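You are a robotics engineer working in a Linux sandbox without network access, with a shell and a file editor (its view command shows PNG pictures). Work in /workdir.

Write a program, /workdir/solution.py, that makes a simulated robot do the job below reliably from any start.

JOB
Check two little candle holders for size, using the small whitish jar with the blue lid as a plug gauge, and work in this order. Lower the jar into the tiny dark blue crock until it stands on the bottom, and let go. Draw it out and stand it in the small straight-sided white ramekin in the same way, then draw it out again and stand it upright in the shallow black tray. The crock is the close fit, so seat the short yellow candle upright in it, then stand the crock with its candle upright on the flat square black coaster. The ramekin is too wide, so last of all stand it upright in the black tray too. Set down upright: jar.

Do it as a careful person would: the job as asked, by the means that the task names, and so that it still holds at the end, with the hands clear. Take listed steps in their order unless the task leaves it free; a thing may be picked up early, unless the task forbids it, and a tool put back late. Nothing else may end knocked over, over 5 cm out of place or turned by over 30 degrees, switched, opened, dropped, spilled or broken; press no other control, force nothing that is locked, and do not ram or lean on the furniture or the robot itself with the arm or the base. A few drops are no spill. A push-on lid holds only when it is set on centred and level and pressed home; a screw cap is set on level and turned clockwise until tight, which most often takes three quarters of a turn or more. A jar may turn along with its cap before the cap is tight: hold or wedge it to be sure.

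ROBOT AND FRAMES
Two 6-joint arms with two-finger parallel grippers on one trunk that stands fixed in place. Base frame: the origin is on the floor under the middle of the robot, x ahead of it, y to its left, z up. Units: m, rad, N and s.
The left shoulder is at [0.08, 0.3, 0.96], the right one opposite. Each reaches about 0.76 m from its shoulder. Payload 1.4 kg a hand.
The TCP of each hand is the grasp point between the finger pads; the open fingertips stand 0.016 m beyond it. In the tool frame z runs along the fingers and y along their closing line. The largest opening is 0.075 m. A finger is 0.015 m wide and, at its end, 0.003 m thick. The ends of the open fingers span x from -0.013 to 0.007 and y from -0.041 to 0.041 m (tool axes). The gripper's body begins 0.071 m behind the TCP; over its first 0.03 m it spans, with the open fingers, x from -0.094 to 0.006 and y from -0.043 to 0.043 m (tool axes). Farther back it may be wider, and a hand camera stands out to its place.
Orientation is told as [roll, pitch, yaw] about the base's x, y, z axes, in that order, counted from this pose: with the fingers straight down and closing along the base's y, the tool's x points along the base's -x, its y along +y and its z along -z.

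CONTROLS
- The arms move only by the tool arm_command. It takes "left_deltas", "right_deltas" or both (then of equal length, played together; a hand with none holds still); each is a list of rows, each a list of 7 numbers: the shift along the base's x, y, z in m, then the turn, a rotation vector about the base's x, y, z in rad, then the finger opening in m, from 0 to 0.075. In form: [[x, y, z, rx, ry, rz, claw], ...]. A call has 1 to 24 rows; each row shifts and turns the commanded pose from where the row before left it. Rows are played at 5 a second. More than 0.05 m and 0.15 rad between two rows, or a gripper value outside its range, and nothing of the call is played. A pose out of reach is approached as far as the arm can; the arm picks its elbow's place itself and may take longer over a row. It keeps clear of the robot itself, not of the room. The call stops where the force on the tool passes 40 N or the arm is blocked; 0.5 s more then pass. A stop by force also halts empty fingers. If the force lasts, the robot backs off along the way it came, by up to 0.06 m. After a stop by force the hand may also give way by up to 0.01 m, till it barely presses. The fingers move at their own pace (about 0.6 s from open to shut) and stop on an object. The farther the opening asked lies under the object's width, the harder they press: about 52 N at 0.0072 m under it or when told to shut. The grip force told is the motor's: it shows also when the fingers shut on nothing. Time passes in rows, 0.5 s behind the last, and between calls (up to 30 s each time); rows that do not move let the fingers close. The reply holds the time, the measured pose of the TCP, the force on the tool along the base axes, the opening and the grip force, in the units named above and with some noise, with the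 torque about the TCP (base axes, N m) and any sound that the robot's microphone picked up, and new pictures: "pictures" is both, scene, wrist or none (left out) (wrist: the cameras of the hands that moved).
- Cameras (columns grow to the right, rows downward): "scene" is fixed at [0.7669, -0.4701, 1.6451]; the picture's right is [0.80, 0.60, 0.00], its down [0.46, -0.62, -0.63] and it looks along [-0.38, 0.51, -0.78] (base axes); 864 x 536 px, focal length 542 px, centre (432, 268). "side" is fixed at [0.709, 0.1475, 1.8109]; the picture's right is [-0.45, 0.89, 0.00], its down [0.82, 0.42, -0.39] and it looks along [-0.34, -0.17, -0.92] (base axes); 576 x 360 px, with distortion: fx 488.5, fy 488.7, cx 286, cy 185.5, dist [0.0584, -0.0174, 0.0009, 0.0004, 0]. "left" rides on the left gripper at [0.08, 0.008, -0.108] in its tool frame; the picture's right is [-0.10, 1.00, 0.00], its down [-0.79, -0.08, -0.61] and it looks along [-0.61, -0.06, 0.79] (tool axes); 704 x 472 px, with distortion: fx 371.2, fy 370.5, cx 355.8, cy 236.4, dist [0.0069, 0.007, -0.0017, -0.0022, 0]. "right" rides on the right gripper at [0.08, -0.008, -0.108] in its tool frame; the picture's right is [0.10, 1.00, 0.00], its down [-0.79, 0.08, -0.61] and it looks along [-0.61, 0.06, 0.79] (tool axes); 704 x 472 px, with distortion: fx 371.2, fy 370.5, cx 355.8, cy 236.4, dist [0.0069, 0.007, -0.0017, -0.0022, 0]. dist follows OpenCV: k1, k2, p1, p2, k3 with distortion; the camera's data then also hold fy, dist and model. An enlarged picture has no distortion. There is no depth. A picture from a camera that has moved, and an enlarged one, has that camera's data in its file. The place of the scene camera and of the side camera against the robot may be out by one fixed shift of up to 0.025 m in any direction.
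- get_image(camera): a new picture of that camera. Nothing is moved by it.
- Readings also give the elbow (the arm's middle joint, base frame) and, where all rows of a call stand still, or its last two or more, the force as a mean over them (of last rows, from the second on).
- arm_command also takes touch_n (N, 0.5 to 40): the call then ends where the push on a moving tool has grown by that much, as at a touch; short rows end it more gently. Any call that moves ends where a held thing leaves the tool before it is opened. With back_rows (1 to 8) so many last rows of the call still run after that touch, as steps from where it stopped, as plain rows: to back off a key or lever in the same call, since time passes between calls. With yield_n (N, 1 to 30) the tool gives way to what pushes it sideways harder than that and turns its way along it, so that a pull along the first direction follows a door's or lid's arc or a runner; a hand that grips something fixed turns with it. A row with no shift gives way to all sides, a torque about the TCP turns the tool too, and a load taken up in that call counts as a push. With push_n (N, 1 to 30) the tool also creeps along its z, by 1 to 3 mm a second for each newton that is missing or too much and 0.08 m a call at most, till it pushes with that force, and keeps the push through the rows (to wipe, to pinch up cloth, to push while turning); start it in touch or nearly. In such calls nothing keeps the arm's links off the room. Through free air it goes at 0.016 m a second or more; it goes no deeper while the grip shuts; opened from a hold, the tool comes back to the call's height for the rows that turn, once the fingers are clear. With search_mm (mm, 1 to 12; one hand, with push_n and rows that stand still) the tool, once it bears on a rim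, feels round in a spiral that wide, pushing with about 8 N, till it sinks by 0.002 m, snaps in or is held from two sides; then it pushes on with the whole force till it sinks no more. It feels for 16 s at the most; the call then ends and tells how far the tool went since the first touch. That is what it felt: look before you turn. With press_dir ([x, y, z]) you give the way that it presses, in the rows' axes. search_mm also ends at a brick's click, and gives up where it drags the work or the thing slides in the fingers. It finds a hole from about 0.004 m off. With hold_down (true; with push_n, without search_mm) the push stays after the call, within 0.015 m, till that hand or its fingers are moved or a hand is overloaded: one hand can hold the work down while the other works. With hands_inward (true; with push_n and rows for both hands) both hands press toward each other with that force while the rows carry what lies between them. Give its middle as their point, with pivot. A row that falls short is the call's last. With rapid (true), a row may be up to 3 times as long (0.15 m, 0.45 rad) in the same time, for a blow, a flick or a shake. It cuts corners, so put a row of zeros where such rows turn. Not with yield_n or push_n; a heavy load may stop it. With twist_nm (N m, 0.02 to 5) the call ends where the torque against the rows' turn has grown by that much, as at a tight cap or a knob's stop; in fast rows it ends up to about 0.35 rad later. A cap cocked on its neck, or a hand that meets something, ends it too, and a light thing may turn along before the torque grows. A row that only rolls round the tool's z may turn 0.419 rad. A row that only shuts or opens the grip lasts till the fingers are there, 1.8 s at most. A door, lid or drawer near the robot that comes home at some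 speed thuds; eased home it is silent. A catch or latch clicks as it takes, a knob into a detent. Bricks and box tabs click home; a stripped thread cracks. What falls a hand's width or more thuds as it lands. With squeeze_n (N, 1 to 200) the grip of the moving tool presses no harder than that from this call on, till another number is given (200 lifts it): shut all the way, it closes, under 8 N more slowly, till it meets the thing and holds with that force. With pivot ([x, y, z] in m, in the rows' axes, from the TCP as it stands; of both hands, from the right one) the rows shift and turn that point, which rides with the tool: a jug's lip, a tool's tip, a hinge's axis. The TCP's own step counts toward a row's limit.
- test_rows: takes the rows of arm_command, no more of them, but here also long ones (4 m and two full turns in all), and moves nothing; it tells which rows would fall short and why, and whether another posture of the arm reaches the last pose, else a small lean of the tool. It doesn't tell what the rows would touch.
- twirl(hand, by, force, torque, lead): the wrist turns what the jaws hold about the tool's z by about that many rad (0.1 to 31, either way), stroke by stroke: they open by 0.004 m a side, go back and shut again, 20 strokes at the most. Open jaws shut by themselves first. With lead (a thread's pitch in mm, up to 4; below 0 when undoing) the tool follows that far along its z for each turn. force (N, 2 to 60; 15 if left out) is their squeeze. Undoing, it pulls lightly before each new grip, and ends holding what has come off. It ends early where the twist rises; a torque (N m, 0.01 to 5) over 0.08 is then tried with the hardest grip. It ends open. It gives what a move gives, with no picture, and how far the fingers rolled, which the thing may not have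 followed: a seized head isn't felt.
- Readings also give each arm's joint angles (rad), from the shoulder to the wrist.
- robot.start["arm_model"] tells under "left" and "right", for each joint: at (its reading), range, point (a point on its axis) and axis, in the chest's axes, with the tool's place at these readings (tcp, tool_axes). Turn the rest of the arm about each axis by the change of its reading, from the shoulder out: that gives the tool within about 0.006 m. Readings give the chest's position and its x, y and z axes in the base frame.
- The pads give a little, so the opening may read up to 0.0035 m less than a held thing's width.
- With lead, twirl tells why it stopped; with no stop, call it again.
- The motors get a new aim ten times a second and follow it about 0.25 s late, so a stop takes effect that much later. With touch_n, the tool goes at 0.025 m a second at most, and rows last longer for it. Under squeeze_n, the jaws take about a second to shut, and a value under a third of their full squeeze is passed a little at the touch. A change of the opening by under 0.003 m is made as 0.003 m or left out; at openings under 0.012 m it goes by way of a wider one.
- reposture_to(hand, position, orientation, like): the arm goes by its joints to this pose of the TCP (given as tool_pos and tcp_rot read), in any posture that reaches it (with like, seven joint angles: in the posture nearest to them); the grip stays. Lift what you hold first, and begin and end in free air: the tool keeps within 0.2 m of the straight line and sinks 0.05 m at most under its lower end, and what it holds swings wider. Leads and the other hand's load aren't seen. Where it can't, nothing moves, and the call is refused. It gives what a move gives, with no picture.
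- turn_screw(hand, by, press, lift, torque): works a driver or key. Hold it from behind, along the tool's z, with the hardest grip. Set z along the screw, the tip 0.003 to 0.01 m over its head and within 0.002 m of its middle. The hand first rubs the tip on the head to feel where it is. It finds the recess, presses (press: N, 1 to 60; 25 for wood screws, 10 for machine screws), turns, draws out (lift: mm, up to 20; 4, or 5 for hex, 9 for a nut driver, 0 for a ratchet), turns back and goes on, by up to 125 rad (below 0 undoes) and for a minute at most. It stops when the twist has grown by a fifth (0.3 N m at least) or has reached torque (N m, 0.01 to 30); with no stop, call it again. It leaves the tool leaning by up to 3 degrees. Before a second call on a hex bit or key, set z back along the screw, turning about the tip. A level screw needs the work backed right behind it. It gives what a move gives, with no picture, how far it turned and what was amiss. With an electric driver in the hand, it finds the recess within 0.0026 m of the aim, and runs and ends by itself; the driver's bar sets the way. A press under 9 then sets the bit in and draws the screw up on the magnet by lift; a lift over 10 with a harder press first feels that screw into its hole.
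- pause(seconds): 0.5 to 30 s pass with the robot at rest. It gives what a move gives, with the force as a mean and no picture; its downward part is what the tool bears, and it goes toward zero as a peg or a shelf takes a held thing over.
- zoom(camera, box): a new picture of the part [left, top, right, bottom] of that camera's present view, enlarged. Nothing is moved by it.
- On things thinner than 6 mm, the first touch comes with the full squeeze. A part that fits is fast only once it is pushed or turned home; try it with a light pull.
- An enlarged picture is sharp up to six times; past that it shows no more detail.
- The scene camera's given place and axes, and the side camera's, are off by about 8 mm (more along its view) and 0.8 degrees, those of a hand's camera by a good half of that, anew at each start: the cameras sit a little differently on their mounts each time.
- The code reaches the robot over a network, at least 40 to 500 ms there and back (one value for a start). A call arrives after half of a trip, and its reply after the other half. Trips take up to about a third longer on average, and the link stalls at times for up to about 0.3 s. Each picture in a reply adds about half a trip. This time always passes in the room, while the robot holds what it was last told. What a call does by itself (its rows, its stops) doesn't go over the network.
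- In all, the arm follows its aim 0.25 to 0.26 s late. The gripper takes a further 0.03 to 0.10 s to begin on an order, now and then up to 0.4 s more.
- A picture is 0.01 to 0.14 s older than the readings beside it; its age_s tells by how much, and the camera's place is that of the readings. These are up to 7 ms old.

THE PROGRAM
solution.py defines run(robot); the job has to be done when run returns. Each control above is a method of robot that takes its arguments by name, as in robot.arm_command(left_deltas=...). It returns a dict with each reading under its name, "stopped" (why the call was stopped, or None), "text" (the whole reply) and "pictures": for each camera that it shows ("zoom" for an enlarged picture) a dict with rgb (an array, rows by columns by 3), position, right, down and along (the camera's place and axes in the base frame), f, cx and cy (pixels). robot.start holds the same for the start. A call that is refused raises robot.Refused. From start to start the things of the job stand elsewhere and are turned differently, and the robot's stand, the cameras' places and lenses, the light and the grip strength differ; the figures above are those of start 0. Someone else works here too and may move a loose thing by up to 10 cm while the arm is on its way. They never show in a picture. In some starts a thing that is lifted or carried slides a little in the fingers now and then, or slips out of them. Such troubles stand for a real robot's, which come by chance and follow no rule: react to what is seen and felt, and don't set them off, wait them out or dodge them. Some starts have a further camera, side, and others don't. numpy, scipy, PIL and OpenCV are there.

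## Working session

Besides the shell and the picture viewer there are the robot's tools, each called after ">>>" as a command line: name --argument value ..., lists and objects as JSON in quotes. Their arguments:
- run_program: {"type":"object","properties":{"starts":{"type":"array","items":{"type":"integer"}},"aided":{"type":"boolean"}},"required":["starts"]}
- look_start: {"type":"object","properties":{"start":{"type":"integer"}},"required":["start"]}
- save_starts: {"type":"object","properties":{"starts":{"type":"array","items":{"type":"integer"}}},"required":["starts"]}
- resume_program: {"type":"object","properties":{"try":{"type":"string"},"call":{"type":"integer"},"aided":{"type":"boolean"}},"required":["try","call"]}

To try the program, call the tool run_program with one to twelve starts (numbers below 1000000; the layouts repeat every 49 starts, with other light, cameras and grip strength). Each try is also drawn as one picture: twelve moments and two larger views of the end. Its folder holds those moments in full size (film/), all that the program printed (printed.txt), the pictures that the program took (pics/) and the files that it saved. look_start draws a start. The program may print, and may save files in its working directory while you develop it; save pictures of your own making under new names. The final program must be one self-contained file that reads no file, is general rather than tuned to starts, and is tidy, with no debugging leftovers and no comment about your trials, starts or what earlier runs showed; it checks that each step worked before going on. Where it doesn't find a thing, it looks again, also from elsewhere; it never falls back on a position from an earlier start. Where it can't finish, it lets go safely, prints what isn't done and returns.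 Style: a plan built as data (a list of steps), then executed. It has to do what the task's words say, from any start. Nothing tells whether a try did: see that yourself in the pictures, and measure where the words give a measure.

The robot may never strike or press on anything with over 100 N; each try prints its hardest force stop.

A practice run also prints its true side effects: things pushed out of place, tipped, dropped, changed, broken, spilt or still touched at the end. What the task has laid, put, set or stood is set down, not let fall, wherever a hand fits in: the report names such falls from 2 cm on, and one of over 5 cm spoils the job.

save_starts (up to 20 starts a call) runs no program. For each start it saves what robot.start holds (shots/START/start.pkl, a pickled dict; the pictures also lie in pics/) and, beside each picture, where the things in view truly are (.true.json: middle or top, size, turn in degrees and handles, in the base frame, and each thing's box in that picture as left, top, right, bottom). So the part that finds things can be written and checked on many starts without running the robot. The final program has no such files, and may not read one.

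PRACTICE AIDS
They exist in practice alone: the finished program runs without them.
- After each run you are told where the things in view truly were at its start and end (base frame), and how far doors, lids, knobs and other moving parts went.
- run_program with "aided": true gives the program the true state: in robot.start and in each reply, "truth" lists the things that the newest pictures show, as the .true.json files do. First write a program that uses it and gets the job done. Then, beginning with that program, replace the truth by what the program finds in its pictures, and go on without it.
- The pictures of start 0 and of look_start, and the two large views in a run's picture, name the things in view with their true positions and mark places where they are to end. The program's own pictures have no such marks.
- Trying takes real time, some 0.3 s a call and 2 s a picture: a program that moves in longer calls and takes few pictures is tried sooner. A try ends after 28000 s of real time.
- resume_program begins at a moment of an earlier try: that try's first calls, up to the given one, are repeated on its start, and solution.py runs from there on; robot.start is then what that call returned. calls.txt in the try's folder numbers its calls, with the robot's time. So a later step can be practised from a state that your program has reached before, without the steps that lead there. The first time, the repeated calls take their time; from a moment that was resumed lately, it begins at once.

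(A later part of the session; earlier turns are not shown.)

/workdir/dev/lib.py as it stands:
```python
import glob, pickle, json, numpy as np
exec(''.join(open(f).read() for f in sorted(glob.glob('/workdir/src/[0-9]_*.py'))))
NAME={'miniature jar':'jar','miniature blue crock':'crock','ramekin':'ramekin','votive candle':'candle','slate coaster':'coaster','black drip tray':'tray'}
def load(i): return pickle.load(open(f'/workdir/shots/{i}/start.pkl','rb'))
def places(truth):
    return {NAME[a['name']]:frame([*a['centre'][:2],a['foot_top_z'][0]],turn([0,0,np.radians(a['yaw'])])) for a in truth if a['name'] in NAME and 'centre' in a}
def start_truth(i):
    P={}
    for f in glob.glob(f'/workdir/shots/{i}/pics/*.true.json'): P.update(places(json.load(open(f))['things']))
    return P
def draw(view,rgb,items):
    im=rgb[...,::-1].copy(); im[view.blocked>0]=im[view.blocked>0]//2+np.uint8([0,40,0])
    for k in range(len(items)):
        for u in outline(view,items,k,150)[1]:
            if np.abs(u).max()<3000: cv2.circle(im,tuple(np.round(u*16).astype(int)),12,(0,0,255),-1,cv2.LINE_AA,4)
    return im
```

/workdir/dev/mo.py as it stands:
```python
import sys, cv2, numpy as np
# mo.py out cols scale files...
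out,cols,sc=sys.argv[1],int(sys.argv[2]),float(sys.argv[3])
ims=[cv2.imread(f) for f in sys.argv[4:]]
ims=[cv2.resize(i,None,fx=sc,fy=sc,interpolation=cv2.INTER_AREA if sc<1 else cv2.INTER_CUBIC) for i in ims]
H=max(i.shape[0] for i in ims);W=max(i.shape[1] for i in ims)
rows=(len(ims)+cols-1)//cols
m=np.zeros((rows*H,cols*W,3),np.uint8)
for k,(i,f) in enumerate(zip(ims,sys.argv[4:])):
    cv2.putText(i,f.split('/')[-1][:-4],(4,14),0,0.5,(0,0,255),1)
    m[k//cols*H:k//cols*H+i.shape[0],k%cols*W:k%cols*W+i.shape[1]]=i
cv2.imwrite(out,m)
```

```bash
cd /workdir/dev && cat > /tmp/a.py <<'E'
import sys; sys.path.insert(0,'/workdir/dev')
from lib import *
R=[]
for i in range(40):
    P=start_truth(i)
    for n,p in P.items():
        R.append((min(np.hypot(p[0,3]-0.08,p[1,3]-s) for s in (-.3,.3)),i,n,np.round(p[:2,3],3)))
R.sort(key=lambda r:-r[0])
for r in R[:25]: print('%.3f'%r[0],*r[1:])
print(load(34)['arm_model']['right']['range'])
E
OMP_NUM_THREADS=1 python /tmp/a.py; grep -v '^  c' /workdir/runs/025_start19/dbg.txt | cut -c1-220 | head -120
```

```text
0.702 34 crock [ 0.743 -0.069]
0.699 19 crock [ 0.738 -0.064]
0.694 25 crock [ 0.737 -0.077]
0.659 38 crock [ 0.721 -0.145]
0.657 13 coaster [ 0.704 -0.094]
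0.646 4 crock [ 0.687 -0.08 ]
0.639 8 crock [ 0.702 -0.154]
0.633 4 ramekin [0.661 0.05 ]
0.631 29 crock [0.655 0.039]
0.626 26 crock [ 0.663 -0.072]
0.625 12 crock [ 0.681 -0.127]
0.625 25 ramekin [0.669 0.09 ]
0.614 17 crock [ 0.668 -0.124]
0.613 31 coaster [ 0.658 -0.095]
0.611 1 crock [ 0.674 -0.159]
0.609 34 jar [ 0.628 -0.035]
0.608 27 ramekin [0.653 0.098]
0.608 38 ramekin [0.63  0.042]
0.607 19 ramekin [0.66 0.12]
0.607 1 ramekin [ 0.623 -0.029]
0.605 14 crock [ 0.646 -0.087]
0.604 28 crock [ 0.607 -0.004]
0.604 29 ramekin [0.671 0.174]
0.603 14 candle [0.616 0.024]
0.603 20 ramekin [0.634 0.063]
[[-2.58309, 3.01942], [-1.53589, 2.05949], [0.0, 0.0], [0.03491, 3.05433], [-1.53589, 1.53589], [0.03491, 3.10669], [-2.05949, 2.05949]]
W1 c0 unseen [] moved [] maperr ram[-7 18] cro[-8 19] can[-7 20] jar[-7 18] tra[-6 12] coa[-8 21]
W2 c3 unseen [] moved [] maperr ram[-7 18] cro[-8 19] can[-7 19] jar[-7 19] tra[-8 13] coa[-8 21]
MOVE right crock > None [475 50 0] tilt 65 effort 17.0 
W3 c7 unseen [] moved [] maperr ram[-16 26] cro[-15 25] can[-17 26] jar[-17 27] tra[-20 23] coa[-18 24]
L1 c8 r crock: ram 0.00/0.0 cro 0.80/1.0 can 0.98/0.9 jar 0.77/0.7 tra 0.48/1.0 coa 0.95/0.4 | jump[-20.0 23.2 3.2][-0.9 -1.1 2.3] 0.9s 
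MOVE right crock > None [475 225 0] tilt 65 effort 20.2 
W4 c10 unseen ['candle'] moved [] maperr ram[-16 26] cro[-16 26] can[-18 25] jar[-18 27] tra[-18 23] coa[-17 23]
L2 c11 r crock: ram 0.85/0.4 cro 0.94/1.0 | jump[0.5 -0.1 -4.6][-0.4 0.2 -0.1] 0.3s 
L3 c14 r crock: cro 0.86/1.0 | jump[0.1 -0.1 0.6][-0.0 -0.1 -0.2] 0.2s 
L4 c17 r crock: cro 0.88/1.0 | jump[0.1 -0.3 0.3][-0.0 -0.1 -0.1] 0.2s 
W5 c25 unseen [] moved [] maperr ram[-16 26] can[-18 25] jar[-18 27] tra[-18 23] coa[-17 23]
L5 c26 r None: cro 0.87/0.8 ram 0.85/0.5 tra 0.64/0.6 | jump[3.0 3.6 0.0][-0.5 -0.5 -0.2] slip[0.5 -0.4 -0.0] lean0.8 0.3s 
L6 c29 r None: cro 0.87/0.8 ram 0.85/0.4 tra 0.87/0.6 | jump[0.6 -0.4 0.3][-0.1 -0.1 -0.5] slip[-0.7 -0.0 0.0] lean1.3 0.3s 
L7 c32 r None: cro 0.86/0.8 ram 0.92/0.4 tra 0.76/0.6 | jump[0.2 0.4 0.3][0.0 -0.1 -0.1] slip[-0.0 -0.1 0.5] lean0.5 0.3s 
L8 c40 r crock: ram 0.82/0.5 jar 0.70/0.3 tra 0.81/0.7 cro 0.72/1.0 | jump[0.0 0.2 0.6][-0.0 -0.2 -0.1] z0.9 lean0.1 0.4s 
MOVE left jar > crock [0 0 0] tilt 35 effort 0.1 
W6 c43 unseen [] moved [] maperr ram[-15 28] can[-18 25] jar[-18 27] tra[-20 21] coa[-17 23] cro[-16 27]
SETBACK c44 the jar is not where it should be
L9 c44 l jar: ram 0.11/1.0 can 0.00/1.0 jar 0.35/1.0 tra 0.00/0.3 cro 0.00/0.3 | jump[0.0 0.0 0.3][0.1 0.0 0.0] z0.0 lean0.0 0.9s FAIL the jar is not where it should be
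ZOOM c50 jar [0.00 0.00 1.00] > [0.00 0.00 1.00]
W7 c50 unseen [] moved ['jar[1 -1]'] maperr ram[-15 28] can[-18 25] jar[-17 27] tra[-20 21] coa[-17 23] cro[-16 27] jar axis[0.00 0.00 1.00] truetilt 0
MOVE left jar > crock [0 0 0] tilt 35 effort 0.1 
W8 c53 unseen [] moved [] maperr ram[-15 28] can[-18 25] jar[-17 27] tra[-20 21] coa[-17 23] cro[-16 27] jar axis[0.00 0.00 1.00] truetilt 0
L10 c54 l jar: ram 0.95/1.0 can 0.92/0.5 jar 0.87/1.0 tra 0.90/0.5 coa 1.00/0.7 cro 0.32/1.0 | jump[-20.3 23.3 1.3][1.5 -0.1 1.4] z0.4 lean1.1 0.8s 
MOVE left jar > crock [0 0 0] tilt 40 effort 0.2 
W9 c56 unseen [] moved [] maperr ram[-17 25] can[-17 24] jar[-18 25] tra[-19 24] coa[-16 24] cro[-16 27] jar axis[-0.00 -0.02 1.00] truetilt 0
L11 c57 l jar: ram 0.96/1.0 can 0.94/1.0 jar 0.92/1.0 coa 0.99/0.3 | jump[-0.2 -0.6 -0.3][0.0 0.2 -0.1] z0.4 lean0.2 0.4s 
L12 c60 l jar: ram 0.91/0.9 can 0.88/1.0 jar 0.84/1.0 | jump[-0.8 -1.4 -0.4][0.1 0.1 0.0] z0.5 lean0.4 0.3s 
L13 c65 l jar: ram 0.87/0.9 can 0.77/1.0 jar 0.86/1.0 | jump[-0.1 0.2 -0.7][0.0 0.1 -0.0] z0.5 lean0.5 0.3s 
  TEXT time_s: 181.6 | left_tool_pos: [0.5657, 0.1153, 1.0282] | left_tcp_rot: [-0.03, -0.716, -0.316] | left_ft_force: [1.0, 0.0, 0.2] | left_moment: [0.01, 0.02, 0.0] | left_opening: 0.0 | left_grip_force: 23.4 | left_
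SETBACK c72 the jar has slipped out of the fingers
ZOOM c78 jar [0.00 0.00 1.00] > [0.00 0.00 1.00]
W10 c78 unseen [] moved ['jar[4 -10]'] maperr ram[-17 26] can[-16 25] tra[-19 24] coa[-16 24] cro[-16 27] jar[-17 27] jar axis[0.00 0.00 1.00] truetilt 0
MOVE left jar > crock [0 0 0] tilt 40 effort 0.7 
W11 c81 unseen [] moved [] maperr ram[-17 26] can[-16 25] tra[-19 24] coa[-16 24] cro[-16 27] jar[-17 27] jar axis[0.00 0.00 1.00] truetilt 0
L14 c82 l jar: ram 0.99/0.8 can 0.92/1.0 tra 0.53/0.2 jar 0.83/1.0 | jump[-1.2 4.0 2.5][0.2 -0.0 0.4] z0.8 lean0.2 0.4s 
L15 c88 l jar: ram 0.96/0.7 can 0.90/1.0 jar 0.78/1.0 | jump[-0.1 -0.5 -0.7][0.2 0.2 -0.1] z0.8 lean0.7 0.3s 
L16 c91 l jar: ram 0.91/0.6 can 0.84/1.0 jar 0.79/1.0 | jump[0.1 -1.0 0.2][0.1 0.0 0.0] z0.8 lean0.6 0.3s 
W12 c97 unseen [] moved [] maperr ram[-16 27] can[-16 25] tra[-18 25] coa[-16 24] cro[-16 27]
L17 c98 l crock: jar 0.86/0.8 ram 0.96/1.0 tra 0.95/0.6 cro 0.93/0.8 | jump[2.3 1.3 0.2][-0.4 -0.5 -0.1] slip[0.4 0.3 -0.1] lean0.1 rel[-25.3 59.7 90.2] true[-25 61 91] 0.5s 
L18 c104 l crock: jar 0.86/0.8 ram 0.97/1.0 can 0.88/0.4 tra 0.93/0.5 cro 0.91/0.5 | jump[-0.2 1.1 0.7][-0.1 -0.0 0.1] slip[0.1 0.1 -0.1] lean0.2 rel[-12.1 28.5 82.9] true[-12 29 84] 0.5s 
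L19 c110 l crock: jar 0.90/0.8 ram 0.96/0.7 can 0.89/0.5 tra 1.00/0.4 cro 0.88/0.4 | jump[-0.1 0.5 -0.1][-0.1 0.0 -0.1] slip[-0.1 0.0 0.1] lean0.1 rel[1.1 -0.2 68.8] true[1 0 69] 0.4s 
L20 c113 l crock: jar 0.89/0.6 ram 0.95/0.7 can 0.85/0.5 tra 0.99/0.6 cro 0.83/0.6 | jump[-0.0 -0.1 0.1][0.1 0.1 0.0] slip[0.4 0.1 -0.4] lean0.5 rel[-0.7 -0.2 52.7] true[-1 0 53] 0.5s 
L21 c123 l jar: ram 0.93/1.0 can 0.94/1.0 tra 0.94/0.9 cro 0.89/0.8 jar 0.94/0.7 | jump[-0.4 0.9 1.0][-0.0 -0.0 -0.1] z5.5 lean0.7 0.5s 
MOVE left jar > ramekin [0 0 0] tilt 55 effort 1.1 
W13 c125 unseen [] moved [] maperr ram[-16 26] can[-15 25] tra[-19 25] coa[-16 24] cro[-17 25] jar[-16 26]
L22 c126 l jar: ram 0.90/0.6 can 0.95/1.0 tra 0.99/0.6 cro 0.93/0.7 jar 0.85/0.7 | jump[-1.4 -0.3 1.4][0.3 0.0 -0.0] 0.4s 
L23 c132 l jar: ram 0.94/0.5 can 0.92/1.0 tra 0.99/0.5 cro 0.92/0.7 jar 0.86/0.6 | jump[0.0 0.2 0.7][0.1 0.1 0.1] 0.5s 
L24 c135 l jar: ram 0.87/0.3 can 0.88/1.0 tra 1.00/0.5 cro 0.93/0.7 jar 0.84/0.5 | jump[0.2 -0.1 0.8][0.1 0.1 0.0] 0.5s 
W14 c148 unseen [] moved [] maperr ram[-16 26] can[-15 26] tra[-17 25] coa[-16 24] cro[-17 24]
L25 c149 l ramekin: jar 0.81/0.8 ram 0.98/0.7 tra 1.00/0.0 | jump[0.4 0.6 -0.6][-0.0 0.3 0.0] slip[-0.3 0.6 0.5] lean0.8 rel[-62.7 63.1 84.6] true[-63 64 86] 0.3s 
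L26 c152 l ramekin: jar 0.81/0.8 ram 0.91/0.5 tra 0.00/0.0 | jump[-0.0 0.0 0.1][0.1 0.1 0.0] slip[0.2 0.1 -0.2] lean0.3 rel[-27.5 27.1 73.2] true[-27 27 75] 0.4s 
L27 c155 l ramekin: jar 0.91/0.8 ram 0.98/0.3 | jump[0.3 0.1 0.2][-0.1 -0.0 0.0] slip[-0.1 0.1 0.2] lean0.2 rel[0.1 -0.2 61.2] true[0 0 63] 0.3s 
L28 c161 l ramekin: jar 0.90/0.6 ram 0.94/0.6 | jump[-0.4 0.2 0.2][0.0 0.1 0.0] slip[-0.1 -0.1 -0.3] lean0.7 rel[-1.0 0.4 38.8] true[-1 0 40] 0.3s 
L29 c170 l jar: ram 0.97/0.6 tra 0.00/0.0 jar 0.86/0.8 | jump[0.6 0.6 1.1][-0.0 -0.0 0.1] z8.3 lean0.0 0.3s 
MOVE left jar > tray [45 12 0] tilt 55 effort 1.1 
W15 c172 unseen ['crock'] moved [] maperr ram[-15 26] can[-15 26] tra[-17 25] coa[-16 24] cro[-17 24] jar[-16 26]
L30 c173 l jar: ram 0.92/0.7 tra 0.00/0.0 jar 0.93/0.8 | jump[-0.1 0.1 0.3][0.0 0.0 0.0] 0.3s 
L31 c176 l jar: ram 0.89/0.7 jar 0.83/0.7 | jump[-0.9 -0.8 1.1][0.0 0.0 0.1] 0.3s 
L32 c179 l jar: ram 0.92/0.7 tra 0.00/0.0 jar 0.78/0.7 | jump[0.3 0.3 1.6][-0.1 -0.0 -0.1] 0.4s 
W16 c189 unseen [] moved [] maperr ram[-17 27] can[-15 26] tra[-17 25] coa[-16 24] cro[-17 24]
L33 c190 l tray: jar 0.86/0.8 tra 0.95/0.5 | jump[-1.1 -0.0 1.8][0.2 -0.2 -0.0] slip[4.1 0.1 2.7] lean0.3 rel[-80.1 28.7 80.3] true[-78 31 80] 0.4s 
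L34 c196 l tray: jar 0.83/0.8 tra 0.93/0.3 | jump[0.3 0.2 0.2][-0.0 0.1 -0.0] slip[-0.1 -0.3 0.2] lean0.4 rel[-27.8 38.4 66.1] true[-27 40 67] 0.5s 
L35 c199 l tray: jar 0.78/0.8 tra 0.94/0.3 | jump[0.2 0.4 0.1][0.0 -0.0 0.0] slip[-0.1 -0.2 0.1] lean0.2 rel[11.7 46.6 41.0] true[12 48 42] 0.5s 
L36 c207 l jar: tra 0.95/0.3 jar 0.90/0.9 | jump[0.2 0.7 0.9][-0.0 -0.2 0.0] z4.4 lean1.0 0.4s 
MOVE left candle > crock [0 0 0] tilt 40 effort 0.2 
W17 c209 unseen [] moved [] maperr ram[-17 27] can[-15 26] tra[-16 24] coa[-16 24] cro[-17 24] jar[-18 25]
L37 c210 l candle: ram 0.88/0.9 can 0.94/1.0 coa 1.00/0.9 | jump[-2.3 3.6 -0.2][0.8 0.1 -0.0] 0.4s 
L38 c216 l candle: ram 0.92/0.5 can 0.80/1.0 coa 0.99/0.7 | jump[-1.2 -1.2 -1.0][0.1 0.1 -0.1] 0.4s 
L39 c219 l candle: ram 0.94/0.3 can 0.76/1.0 coa 0.97/0.5 | jump[-0.1 -0.4 0.4][0.0 -0.0 0.1] 0.4s 
W18 c225 unseen [] moved [] maperr ram[-16 27] tra[-16 24] coa[-14 24] cro[-17 24] jar[-18 25]
L40 c226 l crock: can 0.84/0.7 ram 0.00/0.0 tra 1.00/0.4 cro 0.91/0.7 jar 0.84/0.5 | jump[1.9 -1.2 0.7][-0.2 -0.3 -0.2] slip[0.4 0.4 0.0] lean1.3 rel[-32.1 -28.4 91.4] true[-35 -28 93] 0.6s 
L41 c230 l crock: can 0.87/0.8 ram 0.88/0.4 tra 1.00/0.4 cro 0.88/0.6 jar 0.80/0.6 | jump[0.7 0.5 1.3][0.0 0.1 0.2] slip[0.1 0.1 -0.2] lean0.2 rel[-15.5 -10.0 78.0] true[-18 -10 79] 0.6s 
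L42 c233 l crock: can 0.88/0.8 ram 0.92/0.4 tra 1.00/0.4 cro 0.82/0.6 jar 0.83/0.5 | jump[0.0 0.1 0.8][0.0 0.0 -0.0] slip[-0.0 -0.1 0.2] lean0.6 rel[0.3 -0.1 57.8] true[-2 0 59] 0.7s 
L43 c236 l crock: can 0.87/0.6 ram 0.90/0.3 tra 0.99/0.5 cro 0.81/0.7 jar 0.87/0.5 | jump[-0.4 0.1 0.5][0.0 -0.1 0.0] slip[-0.0 0.0 -0.1] lean0.2 rel[0.6 0.3 41.9] true[-1 1 43] 0.7s 
L44 c243 l candle: ram 0.95/1.0 tra 0.98/0.7 cro 0.90/1.0 jar 0.89/1.0 can 0.96/0.5 | jump[-0.1 2.0 0.4][-0.0 -0.0 0.2] z6.4 lean0.5 0.6s 
MOVE right crock > coaster [0 0 0] tilt 55 effort 1.4 
W19 c247 unseen [] moved [] maperr ram[-16 24] tra[-18 24] coa[-14 24] cro[-17 24] jar[-17 25] can[-18 25]
L45 c248 r crock: ram 0.89/0.7 tra 0.86/0.8 cro 0.92/1.0 jar 0.85/0.8 can 0.90/0.5 | jump[-3.2 3.4 -0.1][-0.1 -0.7 0.0] 0.7s 
L46 c251 r crock: ram 0.86/0.5 tra 0.84/0.6 cro 0.84/0.9 jar 0.92/0.6 can 0.46/0.3 | jump[0.1 0.0 0.4][-0.1 0.1 -0.0] 0.6s 
L47 c254 r crock: ram 0.81/0.4 tra 0.85/0.6 cro 0.88/1.0 jar 0.88/0.2 can 0.00/0.0 | jump[1.3 -0.3 -0.3][-0.1 -0.1 -0.2] 0.6s 
  TEXT time_s: 449.1 | left_tool_pos: [0.1626, 0.5127, 1.0544] | left_tcp_rot: [-0.021, -0.506, 1.209] | left_ft_force: [1.0, -0.2, -0.5] | left_moment: [-0.01, -0.01, 0.02] | left_opening: 0.0748 | left_grip_force: 0.1 
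SETBACK c259 the crock has slipped out of the fingers
ZOOM c265 crock [0.00 0.00 1.00] > [0.00 0.00 1.00]
ZOOM c266 candle [0.00 0.00 1.00] > [0.00 0.00 1.00]
W20 c266 unseen [] moved ['crock[-9 37]', 'candle[-7 39]'] maperr ram[-15 25] tra[-18 24] coa[-14 24] jar[-17 25] cro[-19 27] can[-18 27] crock axis[0.00 0.00 1.00] truetilt 0 candle axis[0.00 0.00 1.00] truetilt 0
MOVE right crock > coaster [0 0 0] tilt 50 effort 0.7 
W21 c269 unseen [] moved [] maperr ram[-15 25] tra[-18 24] coa[-14 24] jar[-17 25] cro[-19 27] can[-18 27] crock axis[0.00 0.00 1.00] truetilt 0 candle axis[0.00 0.00 1.00] truetilt 0
L48 c270 r crock: ram 0.91/1.0 tra 0.92/0.7 jar 0.91/0.9 cro 0.89/1.0 can 0.92/0.5 | jump[-0.3 2.8 2.5][-0.1 -0.5 -0.4] z1.5 lean0.1 0.7s 
L49 c273 r crock: ram 0.90/1.0 tra 0.87/0.5 jar 0.96/0.7 cro 0.93/1.0 can 0.77/0.4 | jump[-0.8 0.8 -0.1][-0.0 -0.1 -0.0] z1.1 lean0.2 0.7s 
L50 c276 r crock: ram 0.80/0.8 tra 0.66/0.2 jar 0.96/0.5 cro 0.85/1.0 can 0.99/0.3 | jump[0.7 -0.3 0.0][0.1 0.0 -0.0] z0.9 lean0.1 0.6s 
  TEXT time_s: 495.4 | left_tool_pos: [0.1625, 0.5126, 1.0543] | left_tcp_rot: [-0.021, -0.506, 1.209] | left_ft_force: [0.1, -0.2, 0.0] | left_moment: [0.0, -0.01, 0.0] | left_opening: 0.0748 | left_grip_force: 0.0 | le
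SETBACK c281 the crock has slipped out of the fingers
ZOOM c287 crock [0.71 0.70 -0.08] > [0.71 0.70 -0.08]
W22 c287 unseen ['candle'] moved ['crock[-20 -19]', 'candle[-15 -14]'] maperr ram[-16 26] tra[-17 24] coa[-14 24] jar[-17 26] cro[-19 25] can[-16 25] crock axis[0.71 0.70 -0.08] truetilt 0 candle axis[0.71 0.70 -0.09] tr
ZOOM c291 candle [0.45 0.89 0.02] > [0.45 0.89 0.02]
W23 c291 unseen [] moved ['candle[-19 14]'] maperr ram[-16 26] tra[-17 24] coa[-14 24] jar[-17 26] cro[-19 25] can[-42 44] crock axis[0.71 0.70 -0.08] truetilt 0 candle axis[0.45 0.89 0.02] truetilt 0
MOVE left crock > None [525 25 0] tilt 60 effort 138.1 
SETBACK c291 no hand can move the crock
ZOOM c295 crock [0.70 0.71 -0.08] > [0.00 0.00 1.00]
ZOOM c296 candle [0.00 0.00 1.00] > [0.00 0.00 1.00]
W24 c296 unseen [] moved ['crock[23 20]', 'candle[35 6]'] maperr ram[-16 26] tra[-17 24] coa[-14 24] jar[-17 26] cro[-16 25] can[-18 28] crock axis[0.00 0.00 1.00] truetilt 0 candle axis[0.00 0.00 1.00] truetilt 0
MOVE right crock > coaster [0 0 0] tilt 55 effort 2.2 
W25 c299 unseen [] moved [] maperr ram[-16 26] tra[-17 24] coa[-14 24] jar[-17 26] cro[-16 25] can[-18 28] crock axis[0.00 0.00 1.00] truetilt 0 candle axis[0.00 0.00 1.00] truetilt 0
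L51 c300 r crock: ram 0.54/0.7 tra 0.92/0.8 jar 0.83/1.0 cro 0.75/1.0 can 0.97/0.4 | jump[-13.3 24.5 0.0][0.4 -0.3 1.9] z-0.2 lean2.5 0.9s 
MOVE right crock > coaster [0 0 0] tilt 55 effort 1.2 
W26 c302 unseen ['crock'] moved [] maperr ram[-16 26] tra[-19 26] coa[-14 24] jar[-16 25] cro[-15 26] can[-17 24] crock axis[0.01 0.04 1.00] truetilt 0 candle axis[0.01 -0.03 1.00] truetilt 0
L52 c303 r crock: ram 0.50/1.0 tra 0.75/0.7 jar 0.87/0.9 cro 0.91/1.0 can 0.91/0.5 | jump[-2.5 1.6 -1.0][-0.6 -0.4 -0.0] z0.1 lean1.3 0.6s 
L53 c306 r crock: ram 0.43/1.0 tra 0.84/0.5 jar 0.99/0.6 cro 0.81/0.9 can 0.63/0.4 | jump[0.2 -0.2 -0.3][-0.1 -0.3 -0.1] z-0.2 lean1.0 0.6s 
L54 c309 r crock: ram 0.35/0.7 tra 0.60/0.3 jar 0.16/0.0 cro 0.80/1.0 can 0.00/0.0 | jump[1.1 -0.0 0.6][0.0 -0.2 -0.2] z-0.2 lean1.1 0.5s 
  TEXT time_s: 600.3 | left_tool_pos: [0.1497, 0.5327, 1.0579] | left_tcp_rot: [0.0, -0.508, 1.208] | left_ft_force: [0.0, -1.2, -0.2] | left_moment: [0.02, -0.01, 0.01] | left_opening: 0.0748 | left_grip_force: 0.0 | le
SETBACK c316 the crock has slipped out of the fingers
ZOOM c322 crock [0.00 0.00 1.00] > [0.00 0.00 1.00]
ZOOM c323 candle [0.00 0.00 1.00] > [0.00 0.00 1.00]
W27 c323 unseen [] moved ['crock[-3 43]', 'candle[-3 42]'] maperr ram[-16 26] tra[-19 25] coa[-14 24] jar[-16 26] cro[-19 28] can[-18 27] crock axis[0.00 0.00 1.00] truetilt 0 candle axis[0.00 0.00 1.00] truetilt 0
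MOVE right crock > coaster [0 0 0] tilt 40 effort 1.3 
W28 c326 unseen [] moved [] maperr ram[-16 26] tra[-19 25] coa[-14 24] jar[-16 26] cro[-19 28] can[-18 27] crock axis[0.00 0.00 1.00] truetilt 0 candle axis[0.00 0.00 1.00] truetilt 0
L55 c327 r crock: ram 0.93/0.6 tra 0.94/0.8 jar 0.77/0.1 cro 0.87/1.0 can 0.94/0.5 | jump[-3.2 3.9 3.8][-0.4 -0.7 0.3] z0.7 lean1.0 0.5s 
L56 c330 r crock: ram 0.97/0.5 tra 0.93/0.7 jar 0.00/0.0 cro 0.88/1.0 can 0.96/0.5 | jump[-0.6 2.4 -0.7][-0.1 -0.2 -0.0] z1.0 lean0.7 0.5s 
L57 c333 r crock: ram 0.93/0.4 tra 0.96/0.6 jar 0.00/0.0 cro 0.85/1.0 can 0.97/0.5 | jump[0.5 0.3 0.3][0.0 -0.2 -0.1] z0.7 lean0.4 0.5s 
```

```bash
cd /workdir && grep '^  c' runs/025_start19/dbg.txt | awk '{n=substr($1,2)+0; if((n>=62&&n<=73)||(n>=252&&n<=260)||(n>=274&&n<=282)||(n>=307&&n<=317)||(n>=331&&n<=345)) print}' | cut -c1-200; cat dev/holds.py; cat runs/025_start19/printed.txt
```

```text
  c62 t168 l n1 d[7.3 -0.9 -4.4] got[10.0 -2.2 -2.6] F[-11 5 -3] o75.1 g0 
  c63 t169 l n1 d[-2.7 1.3 -1.8] got[-0.5 0.6 0.2] F[0 -1 1] o75.1 g0 
  c64 t170 l n1 d[-2.2 0.7 -2.0] got[-2.4 0.9 -4.4] F[4 -2 2] o75.1 g0 
  c66 t171 l n1 d[0.3 -0.4 3.1] got[-0.9 0.2 -0.4] F[-6 2 -2] o75.1 g0 
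  c67 t172 l n1 d[1.1 -0.4 3.6] got[0.8 0.0 2.0] F[-5 1 -2] o75.1 g0 
  c68 t173 l n1 d[0.3 -0.4 1.6] got[0.0 -0.3 0.4] F[1 -1 2] o75.1 g0 
  c69 t176 l n6 d[0.0 0.0 0.0] got[0.2 0.1 0.1] F[0 -1 0] o41.0 g32 
  c70 t178 l n2 d[0.0 -0.0 15.0] got[-2.7 1.7 10.4] F[-4 2 -3] o41.0 g32 
  c71 t178 l n1 d[2.7 -1.7 9.1] got[1.7 -0.8 8.0] F[-11 6 -6] o41.0 g32 
  c72 t182 l n24 d[-99.4 193.9 63.3] got[-12.5 37.0 61.4] F[1 0 0] o0.0 g23 stopped in row 6 (left hand): the held thing left the tool; the commanded pose is now the measured one
  c73 t184 l n4 d[0.0 0.0 0.0] got[0.0 0.1 0.0] F[1 0 1] o75.1 g0 
  c252 t439 r n2 d[12.1 14.5 -10.9] got[12.7 14.9 -10.5] F[-10 -11 -2] o74.8 g0 
  c253 t440 r n1 d[4.2 5.0 -3.8] got[3.0 4.3 -3.4] F[-11 -13 -2] o74.8 g0 
  c255 t442 r n1 d[-0.8 1.1 -0.1] got[0.5 0.4 0.1] F[-6 -7 -1] o74.8 g0 
  c256 t444 r n6 d[0.0 0.0 0.0] got[-0.1 1.3 0.3] F[-4 -3 -1] o54.8 g33 
  c257 t445 r n2 d[0.1 -0.0 15.0] got[-3.5 -3.9 1.6] F[-6 -7 -3] o54.8 g34 
  c258 t446 r n2 d[3.5 3.9 15.0] got[4.3 4.2 13.4] F[7 8 1] o54.8 g33 
  c259 t449 r n24 d[-8.8 -346.3 36.4] got[4.8 -78.8 61.4] F[-7 -5 -3] o20.0 g0 stopped in row 6 (right hand): the held thing left the tool; the commanded pose is now the measured one
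  c260 t451 r n4 d[0.0 0.0 0.0] got[-0.3 0.4 0.4] F[-1 -2 -1] o74.8 g0 
  c274 t485 r n2 d[13.1 13.2 -11.2] got[15.3 14.8 -7.7] F[0 -1 0] o74.8 g0 
  c275 t486 r n1 d[2.5 3.7 -6.9] got[2.1 3.8 -7.8] F[-0 0 0] o74.8 g0 
  c277 t488 r n1 d[-0.3 0.8 0.7] got[0.3 0.7 1.1] F[-9 -10 -3] o74.8 g0 
  c278 t490 r n6 d[0.0 0.0 0.0] got[-0.4 -0.3 0.2] F[-3 -2 1] o54.0 g33 
  c279 t492 r n2 d[0.0 -0.0 15.0] got[-3.6 -3.3 3.2] F[-6 -6 -2] o54.0 g33 
  c280 t493 r n2 d[3.6 3.3 15.0] got[3.0 2.4 9.6] F[-6 -7 -3] o54.0 g33 
  c281 t495 r n1 d[0.6 0.9 6.3] got[4.9 5.0 11.1] F[-9 -10 -4] o0.0 g4 stopped in row 1 (right hand): the held thing left the tool; the commanded pose is now the measured one
  c282 t497 r n4 d[0.0 0.0 0.0] got[-0.3 0.3 0.4] F[0 -0 0] o74.8 g0 
  c307 t586 r n2 d[11.6 13.9 -11.6] got[13.8 15.4 -8.7] F[-0 -1 1] o74.8 g0 
  c308 t588 r n1 d[2.4 3.9 -6.5] got[2.6 3.2 -7.5] F[-7 -6 -2] o74.8 g0 
  c310 t589 r n1 d[-0.7 1.3 0.4] got[0.6 0.7 0.7] F[-9 -9 -2] o74.8 g0 
  c311 t590 r n1 d[-1.0 0.7 0.4] got[-0.9 1.2 0.8] F[-9 -10 -1] o74.8 g0 
  c312 t593 r n6 d[0.0 0.0 0.0] got[-0.2 0.1 0.8] F[-1 -1 0] o54.3 g33 
  c313 t594 r n2 d[-0.0 -0.1 15.0] got[-3.3 -4.2 2.3] F[-5 -4 -2] o54.3 g32 
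  c314 t595 r n2 d[3.2 4.1 15.0] got[2.8 3.4 10.8] F[3 2 -1] o54.3 g32 
  c315 t596 r n1 d[0.4 0.7 7.1] got[0.7 0.6 3.7] F[-8 -7 -3] o54.3 g32 
  c316 t600 r n24 d[-42.8 -432.8 13.6] got[-20.6 -153.0 97.6] F[3 2 2] o0.0 g0 stopped in row 10 (right hand): the held thing left the tool; the commanded pose is now the measured one
  c317 t602 r n4 d[0.0 0.0 0.0] got[-0.1 0.2 -0.1] F[-0 0 1] o75.1 g0 
  c331 t635 r n2 d[12.6 8.2 -9.0] got[14.7 11.7 -5.4] F[0 -0 1] o75.1 g0 
  c332 t636 r n1 d[3.8 0.3 -7.2] got[3.1 0.6 -8.6] F[-3 -2 1] o75.1 g0 
  c334 t639 r n6 d[0.0 0.0 0.0] got[0.9 -0.1 0.5] F[-3 -2 -0] o54.8 g32 
  c335 t640 r n2 d[0.0 -0.1 15.0] got[-3.6 -2.9 7.4] F[-6 -5 -4] o54.8 g32 
  c336 t642 r n2 d[3.6 2.9 11.9] got[3.2 0.7 4.9] F[-9 -6 -4] o54.8 g32 
  c337 t642 r n1 d[0.4 2.2 7.0] got[1.1 2.7 6.3] F[0 1 -2] o54.8 g32 
  c338 t648 r n24 d[5.9 -316.7 12.1] got[5.5 -313.3 15.8] F[4 2 0] o54.8 g32 
  c341 t651 r n2 d[11.7 1.1 -8.3] got[7.1 0.2 -8.4] F[-4 1 -3] o54.8 g32 
  c342 t652 r n1 d[11.1 1.0 -3.9] got[12.2 1.1 -1.8] F[-8 -0 -4] o54.8 g32 
  c343 t653 r n1 d[-1.1 -0.1 -2.1] got[1.7 0.9 1.1] F[3 0 2] o54.8 g32 
  c344 t654 r n1 d[-2.8 -1.0 -3.2] got[-1.5 -1.1 -3.1] F[1 -0 0] o54.8 g32 
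  c345 t655 r n1 d[-1.3 0.1 -0.1] got[-0.1 0.3 0.0] F[-1 0 0] o54.8 g33 
import re,glob,sys
for f in sorted(glob.glob('/workdir/runs/'+sys.argv[1]+'/dbg.txt')):
    out=[];cur=None;name=''
    for l in open(f):
        if l.startswith('MOVE'): name=l.split()[2][:3]
        m=re.match(r'  c(\d+) t(\d+) (\w) .* o(\S+) g(\d+)',l)
        if not m: continue
        o=float(m[4])
        if o<73.5:
            if cur is None: cur=[name+':',o]; 
            elif abs(o-cur[-1])>0.35: cur+=['c'+m[1],o]
        elif cur and m[3]==side: out.append(' '.join(map(str,cur))); cur=None
        if o<73.5: side=m[3]
    print(f.split('/')[-2],' | '.join(out))
Setback: the jar is not where it should be.
Setback: the jar has slipped out of the fingers.
Setback: the crock has slipped out of the fingers.
Setback: the crock has slipped out of the fingers.
Setback: no hand can move the crock.
Setback: the crock has slipped out of the fingers.
```

View /workdir/runs/025_start19/looks/009.jpg

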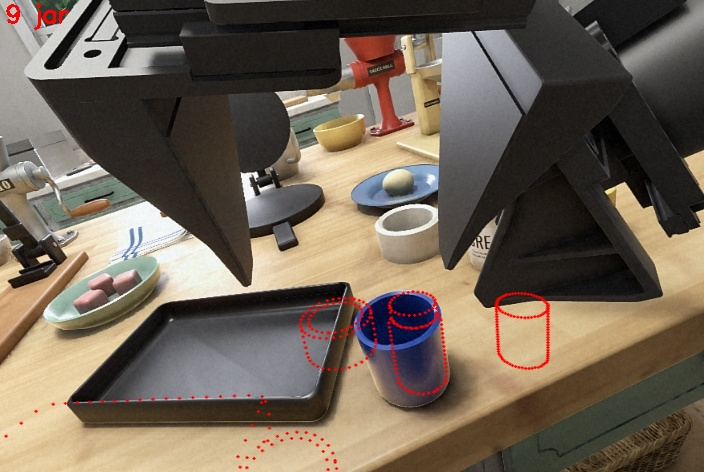

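```bash
cd /workdir && python dev/mo.py /tmp/m.png 3 0.6 runs/025_start19/looks/z287.jpg runs/025_start19/looks/z291.jpg runs/025_start19/looks/z295.jpg; grep -v '^  c' runs/025_start26/dbg.txt | cut -c1-200 | grep -n -B6 -A3 SETBACK | head -80
```

```text
2-W2 c3 unseen [] moved [] maperr ram[-15 -7] cro[-15 -8] can[-16 -6] jar[-16 -4] tra[-18 -6] coa[-17 -7]
3-MOVE right jar > crock [0 0 0] tilt 55 effort 1.0 
4-W3 c7 unseen [] moved [] maperr ram[-17 -13] cro[-17 -12] can[-18 -12] jar[-17 -11] tra[-18 -14] coa[-18 -12]
5-L1 c8 r jar: ram 0.38/0.4 cro 0.32/1.0 can 0.15/0.9 jar 0.86/1.0 tra 0.75/0.6 coa 0.04/0.6 | jump[-12.2 -4.7 -8.4][2.0 1.9 -0.9] 1.0s 
6-MOVE right jar > crock [0 0 0] tilt 55 effort 1.9 
7-W4 c10 unseen ['jar'] moved [] maperr ram[-17 -13] cro[-17 -12] can[-18 -12] jar[8 18] tra[-18 -13] coa[-18 -12]
8:SETBACK c11 the jar is not where it should be
9-L2 c11 r jar: ram 0.19/0.8 jar 0.46/0.8 tra 0.08/0.7 | jump[0.2 -0.1 0.4][0.0 -0.0 0.0] z0.0 lean0.0 0.4s FAIL the jar is not where it should be
10-ZOOM c15 jar [0.00 0.00 1.00] > [0.00 0.00 1.00]
11-W5 c15 unseen [] moved ['jar[-44 -53]'] maperr ram[-17 -13] cro[-17 -12] can[-18 -12] jar[-18 -12] tra[-18 -13] coa[-18 -12] jar axis[0.00 0.00 1.00] truetilt 0
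--
40-L21 c110 r jar: cro 0.87/0.7 jar 0.86/0.5 | jump[1.0 -0.9 -0.1][-0.1 0.1 -0.0] 0.2s 
41-W12 c121 unseen [] moved [] maperr cro[-17 -10] can[-17 -10] tra[-17 -10] coa[-18 -10] ram[-16 -11]
42-L22 c122 r ramekin: jar 0.83/0.7 tra 0.58/0.5 ram 0.95/0.6 | jump[0.8 0.4 -2.5][-0.4 0.2 -0.1] slip[1.9 0.1 -1.4] lean0.7 rel[-108.5 -13.0 81.6] true[-110 -15 83] 0.5s 
43-L23 c125 r ramekin: jar 0.89/0.7 tra 0.74/0.6 ram 1.00/0.2 | jump[0.4 0.4 0.6][0.1 -0.0 -0.0] slip[0.2 -0.2 -0.8] lean1.0 rel[-48.3 -4.4 73.1] true[-49 -6 75] 0.3s 
44-L24 c128 r ramekin: jar 0.84/0.7 tra 0.85/0.5 ram 0.99/0.2 | jump[0.1 -0.6 -0.6][0.0 0.1 0.1] slip[0.1 0.3 0.6] lean1.3 rel[-0.3 -0.4 60.9] true[-1 -1 63] 0.3s 
45-L25 c134 r ramekin: jar 0.90/0.6 tra 0.81/0.5 ram 0.93/0.5 | jump[0.0 -0.2 -1.6][-0.1 -0.0 -0.0] slip[-0.0 -0.2 -0.2] lean0.7 rel[0.8 -1.2 46.9] true[0 -1 49] 0.5s 
46:SETBACK c143 the jar does not go down
47-W13 c150 unseen [] moved [] maperr cro[-17 -10] can[-17 -10] tra[-15 -10] coa[-18 -10] ram[-15 -8]
48-MOVE right jar > ramekin [0 0 0] tilt 52 effort 0.0 
49-W14 c152 unseen [] moved [] maperr cro[-17 -10] can[-17 -10] tra[-15 -10] coa[-18 -10] ram[-15 -8]
--
68-L39 c226 r candle: cro 0.68/1.0 can 0.90/1.0 tra 0.84/0.5 coa 0.10/0.4 ram 0.96/0.7 jar 0.95/0.7 | jump[-0.9 0.5 -1.0][-0.1 0.1 -0.0] 0.6s 
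69-L40 c231 r candle: cro 0.80/1.0 can 0.91/1.0 tra 0.90/0.3 coa 0.06/0.4 ram 0.84/0.6 jar 0.95/0.5 | jump[0.8 -0.1 -0.4][0.0 -0.1 -0.0] 0.6s 
70-W18 c243 unseen ['tray', 'ramekin', 'jar'] moved [] maperr cro[-18 -10] tra[-15 -11] coa[-17 -9] ram[-15 -7] jar[-13 -9]
71-L41 c244 r crock: can 0.95/0.8 cro 1.00/0.3 | jump[0.2 0.1 -0.8][-0.0 0.1 -0.1] slip[-0.5 0.2 -0.2] lean1.4 rel[-40.4 20.4 92.4] true[-43 19 94] 0.4s 
72-L42 c248 r crock: can 0.97/0.8 cro 0.91/0.6 | jump[0.1 -0.8 0.4][0.1 -0.0 -0.0] slip[0.2 -0.2 -0.4] lean0.7 rel[-17.0 7.4 70.7] true[-18 7 71] 0.3s 
73-  TEXT time_s: 390.9 | left_tool_pos: [0.1656, 0.5381, 1.0599] | left_tcp_rot: [-0.044, -0.504, 1.232] | left_ft_force: [0.0, -1.5, -1.1] | left_moment: [0.02, 0.02, 0.01] | left_opening: 0.0751 | lef
74:SETBACK c250 the candle has slipped out of the fingers
75-ZOOM c256 candle [0.00 0.00 1.00] > [0.00 0.00 1.00]
76-W19 c256 unseen [] moved ['crock[-1 -6]', 'candle[-3 -8]'] maperr cro[-19 -14] tra[-15 -11] coa[-17 -9] ram[-15 -7] jar[-13 -9] can[-17 -13] candle axis[0.00 0.00 1.00] truetilt 0
77-MOVE right crock > coaster [0 0 0] tilt 55 effort 1.1 
```

View /tmp/m.png

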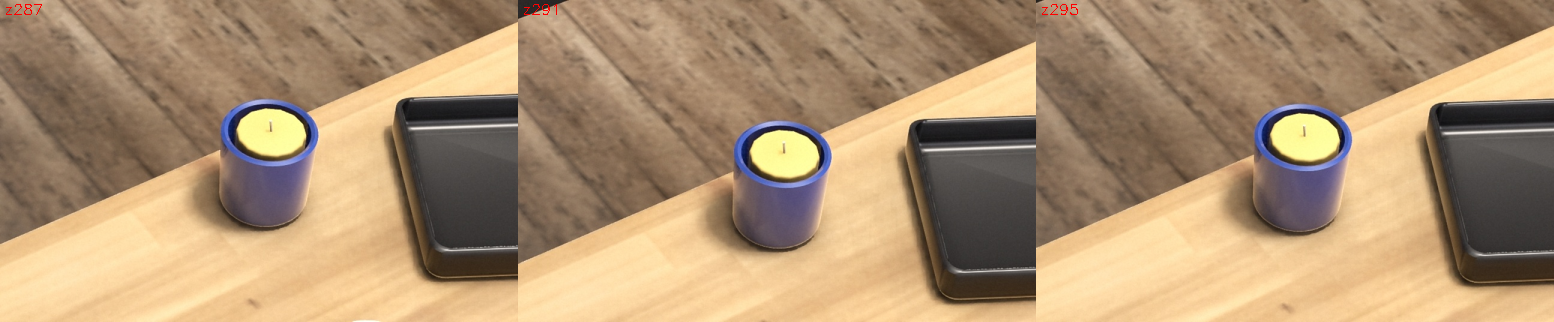

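```bash
cd /workdir && python dev/mo.py /tmp/m2.png 2 0.9 runs/025_start26/looks/001.jpg runs/025_start26/looks/002.jpg;  grep '^  c' runs/025_start26/dbg.txt | awk '{n=substr($1,2)+0; if((n>=129&&n<=146)) print}' | cut -c1-200; grep -v '^  c' runs/025_start26/dbg.txt | cut -c1-200 | sed -n '1,16p;46,58p'
```

```text
  c129 t226 r n1 d[-0.1 0.0 -8.5] got[0.8 1.7 -2.7] F[7 6 2] o39.4 g30 
  c130 t227 r n2 d[-0.5 -1.9 -13.8] got[-1.1 -2.6 -22.2] F[4 4 1] o39.4 g30 
  c131 t228 r n1 d[0.5 0.7 8.3] got[1.0 0.5 -3.0] F[6 4 0] o39.4 g30 
  c132 t229 r n1 d[-0.5 0.2 11.3] got[0.3 -0.6 5.0] F[-4 -2 -4] o39.4 g30 
  c133 t230 r n1 d[-0.8 0.8 6.3] got[-0.5 0.3 10.2] F[7 6 -1] o39.4 g31 
  c135 t232 r n4 d[-0.5 1.5 -15.6] got[0.6 0.5 -3.2] F[8 6 1] o39.4 g30 
  c136 t233 r n2 d[0.0 0.0 -6.0] got[-0.8 0.4 -5.4] F[3 3 0] o39.4 g30 
  c137 t235 r n2 d[0.0 0.0 -6.0] got[0.4 0.5 -3.5] F[0 0 1] o37.1 g29 
  c138 t236 r n2 d[0.0 0.0 -6.0] got[-0.1 -0.1 -3.6] F[4 3 1] o37.1 g28 
  c139 t237 r n2 d[0.0 0.0 -6.0] got[1.0 1.1 -0.8] F[-1 -1 1] o37.1 g29 
  c140 t238 r n2 d[0.0 0.0 -6.0] got[1.5 1.1 0.2] F[1 1 2] o37.1 g28 
  c141 t239 r n2 d[0.0 0.0 -6.0] got[1.3 0.5 -0.7] F[2 2 4] o37.1 g28 
  c142 t240 r n2 d[0.0 0.0 -6.0] got[1.2 1.5 -0.2] F[2 2 3] o37.1 g29 
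  c143 t241 r n4 d[0.0 0.0 16.0] got[-1.6 -1.3 0.5] F[-3 -3 -2] o37.1 g29 
  c144 t242 r n2 d[-0.1 -0.1 15.0] got[-3.7 -2.5 1.9] F[-0 0 -3] o37.1 g28 
  c145 t243 r n2 d[3.6 2.4 15.1] got[1.4 0.0 3.9] F[-0 -1 -2] o37.1 g28 
  c146 t244 r n2 d[2.2 2.3 15.0] got[4.0 2.9 12.3] F[-1 -1 -3] o37.1 g29 
W1 c0 unseen [] moved [] maperr ram[-15 -7] cro[-15 -8] can[-16 -6] jar[-16 -4] tra[-16 -6] coa[-17 -8]
W2 c3 unseen [] moved [] maperr ram[-15 -7] cro[-15 -8] can[-16 -6] jar[-16 -4] tra[-18 -6] coa[-17 -7]
MOVE right jar > crock [0 0 0] tilt 55 effort 1.0 
W3 c7 unseen [] moved [] maperr ram[-17 -13] cro[-17 -12] can[-18 -12] jar[-17 -11] tra[-18 -14] coa[-18 -12]
L1 c8 r jar: ram 0.38/0.4 cro 0.32/1.0 can 0.15/0.9 jar 0.86/1.0 tra 0.75/0.6 coa 0.04/0.6 | jump[-12.2 -4.7 -8.4][2.0 1.9 -0.9] 1.0s 
MOVE right jar > crock [0 0 0] tilt 55 effort 1.9 
W4 c10 unseen ['jar'] moved [] maperr ram[-17 -13] cro[-17 -12] can[-18 -12] jar[8 18] tra[-18 -13] coa[-18 -12]
SETBACK c11 the jar is not where it should be
L2 c11 r jar: ram 0.19/0.8 jar 0.46/0.8 tra 0.08/0.7 | jump[0.2 -0.1 0.4][0.0 -0.0 0.0] z0.0 lean0.0 0.4s FAIL the jar is not where it should be
ZOOM c15 jar [0.00 0.00 1.00] > [0.00 0.00 1.00]
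W5 c15 unseen [] moved ['jar[-44 -53]'] maperr ram[-17 -13] cro[-17 -12] can[-18 -12] jar[-18 -12] tra[-18 -13] coa[-18 -12] jar axis[0.00 0.00 1.00] truetilt 0
MOVE right jar > crock [0 0 0] tilt 55 effort 1.7 
W6 c18 unseen [] moved [] maperr ram[-17 -13] cro[-17 -12] can[-18 -12] jar[-18 -12] tra[-18 -13] coa[-18 -12] jar axis[0.00 0.00 1.00] truetilt 0
L3 c19 r jar: ram 0.94/0.9 cro 0.89/0.5 can 0.85/0.7 jar 0.85/1.0 tra 0.84/0.7 | jump[-13.7 -10.0 2.9][0.4 0.4 -0.2] z-0.2 lean0.5 0.6s 
L4 c22 r jar: ram 0.91/0.9 can 0.91/0.7 jar 0.84/1.0 tra 0.80/0.6 | jump[0.4 -1.5 -0.8][-0.0 -0.1 -0.2] z0.0 lean0.7 0.5s 
L5 c25 r jar: ram 0.94/1.0 can 0.91/0.5 jar 0.79/1.0 tra 0.80/0.6 | jump[-0.1 -0.3 -0.1][-0.0 0.0 0.0] z-0.2 lean1.0 0.5s 
SETBACK c143 the jar does not go down
W13 c150 unseen [] moved [] maperr cro[-17 -10] can[-17 -10] tra[-15 -10] coa[-18 -10] ram[-15 -8]
MOVE right jar > ramekin [0 0 0] tilt 52 effort 0.0 
W14 c152 unseen [] moved [] maperr cro[-17 -10] can[-17 -10] tra[-15 -10] coa[-18 -10] ram[-15 -8]
L26 c153 r ramekin: jar 0.81/0.5 tra 0.79/0.5 ram 0.98/0.5 | jump[0.3 1.5 0.1][-0.1 -0.2 -0.0] slip[6.2 -0.3 -2.4] lean2.6 rel[-112.1 -13.4 77.3] true[-111 -14 79] 0.4s 
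L27 c156 r ramekin: jar 0.89/0.6 tra 0.93/0.4 ram 1.00/0.1 | jump[-0.6 -0.2 0.6][0.1 0.0 -0.1] slip[-0.7 0.6 2.2] lean1.5 rel[-46.9 -4.2 72.7] true[-47 -4 75] 0.3s 
L28 c162 r ramekin: jar 0.91/0.5 tra 1.00/0.4 ram 0.00/0.0 | jump[0.7 -0.6 -0.4][0.0 0.0 -0.2] slip[-0.1 0.2 0.6] lean0.8 rel[0.7 -0.3 59.7] true[0 0 62] 0.3s 
L29 c165 r ramekin: jar 0.94/0.5 tra 0.85/0.4 ram 0.94/0.4 | jump[0.2 -0.2 -0.5][-0.1 -0.1 -0.1] slip[-0.0 -0.0 0.2] lean0.4 rel[0.6 -0.2 42.3] true[1 0 44] 0.5s 
L30 c173 r jar: tra 0.99/0.4 ram 1.00/0.1 jar 0.94/0.7 | jump[0.3 0.5 1.0][0.0 -0.1 -0.0] z8.6 lean0.2 0.1s 
MOVE left jar > tray [45 12 0] tilt 40 effort 0.2 
W15 c178 unseen [] moved [] maperr cro[-17 -10] can[-17 -10] tra[-13 -9] coa[-18 -10] ram[-15 -9] jar[-16 -9]
L31 c179 l jar: cro 0.75/0.7 can 0.90/1.0 tra 0.83/0.4 coa 0.96/0.6 ram 0.97/0.8 jar 0.91/0.8 | jump[-0.6 -0.6 0.8][0.3 -0.0 -0.1] 0.6s 
L32 c183 l jar: cro 0.58/0.4 can 0.78/1.0 tra 0.76/0.3 coa 1.00/0.3 ram 0.96/0.8 jar 0.85/0.8 | jump[-0.3 -1.4 -1.0][-0.0 -0.0 -0.2] 0.5s 
```

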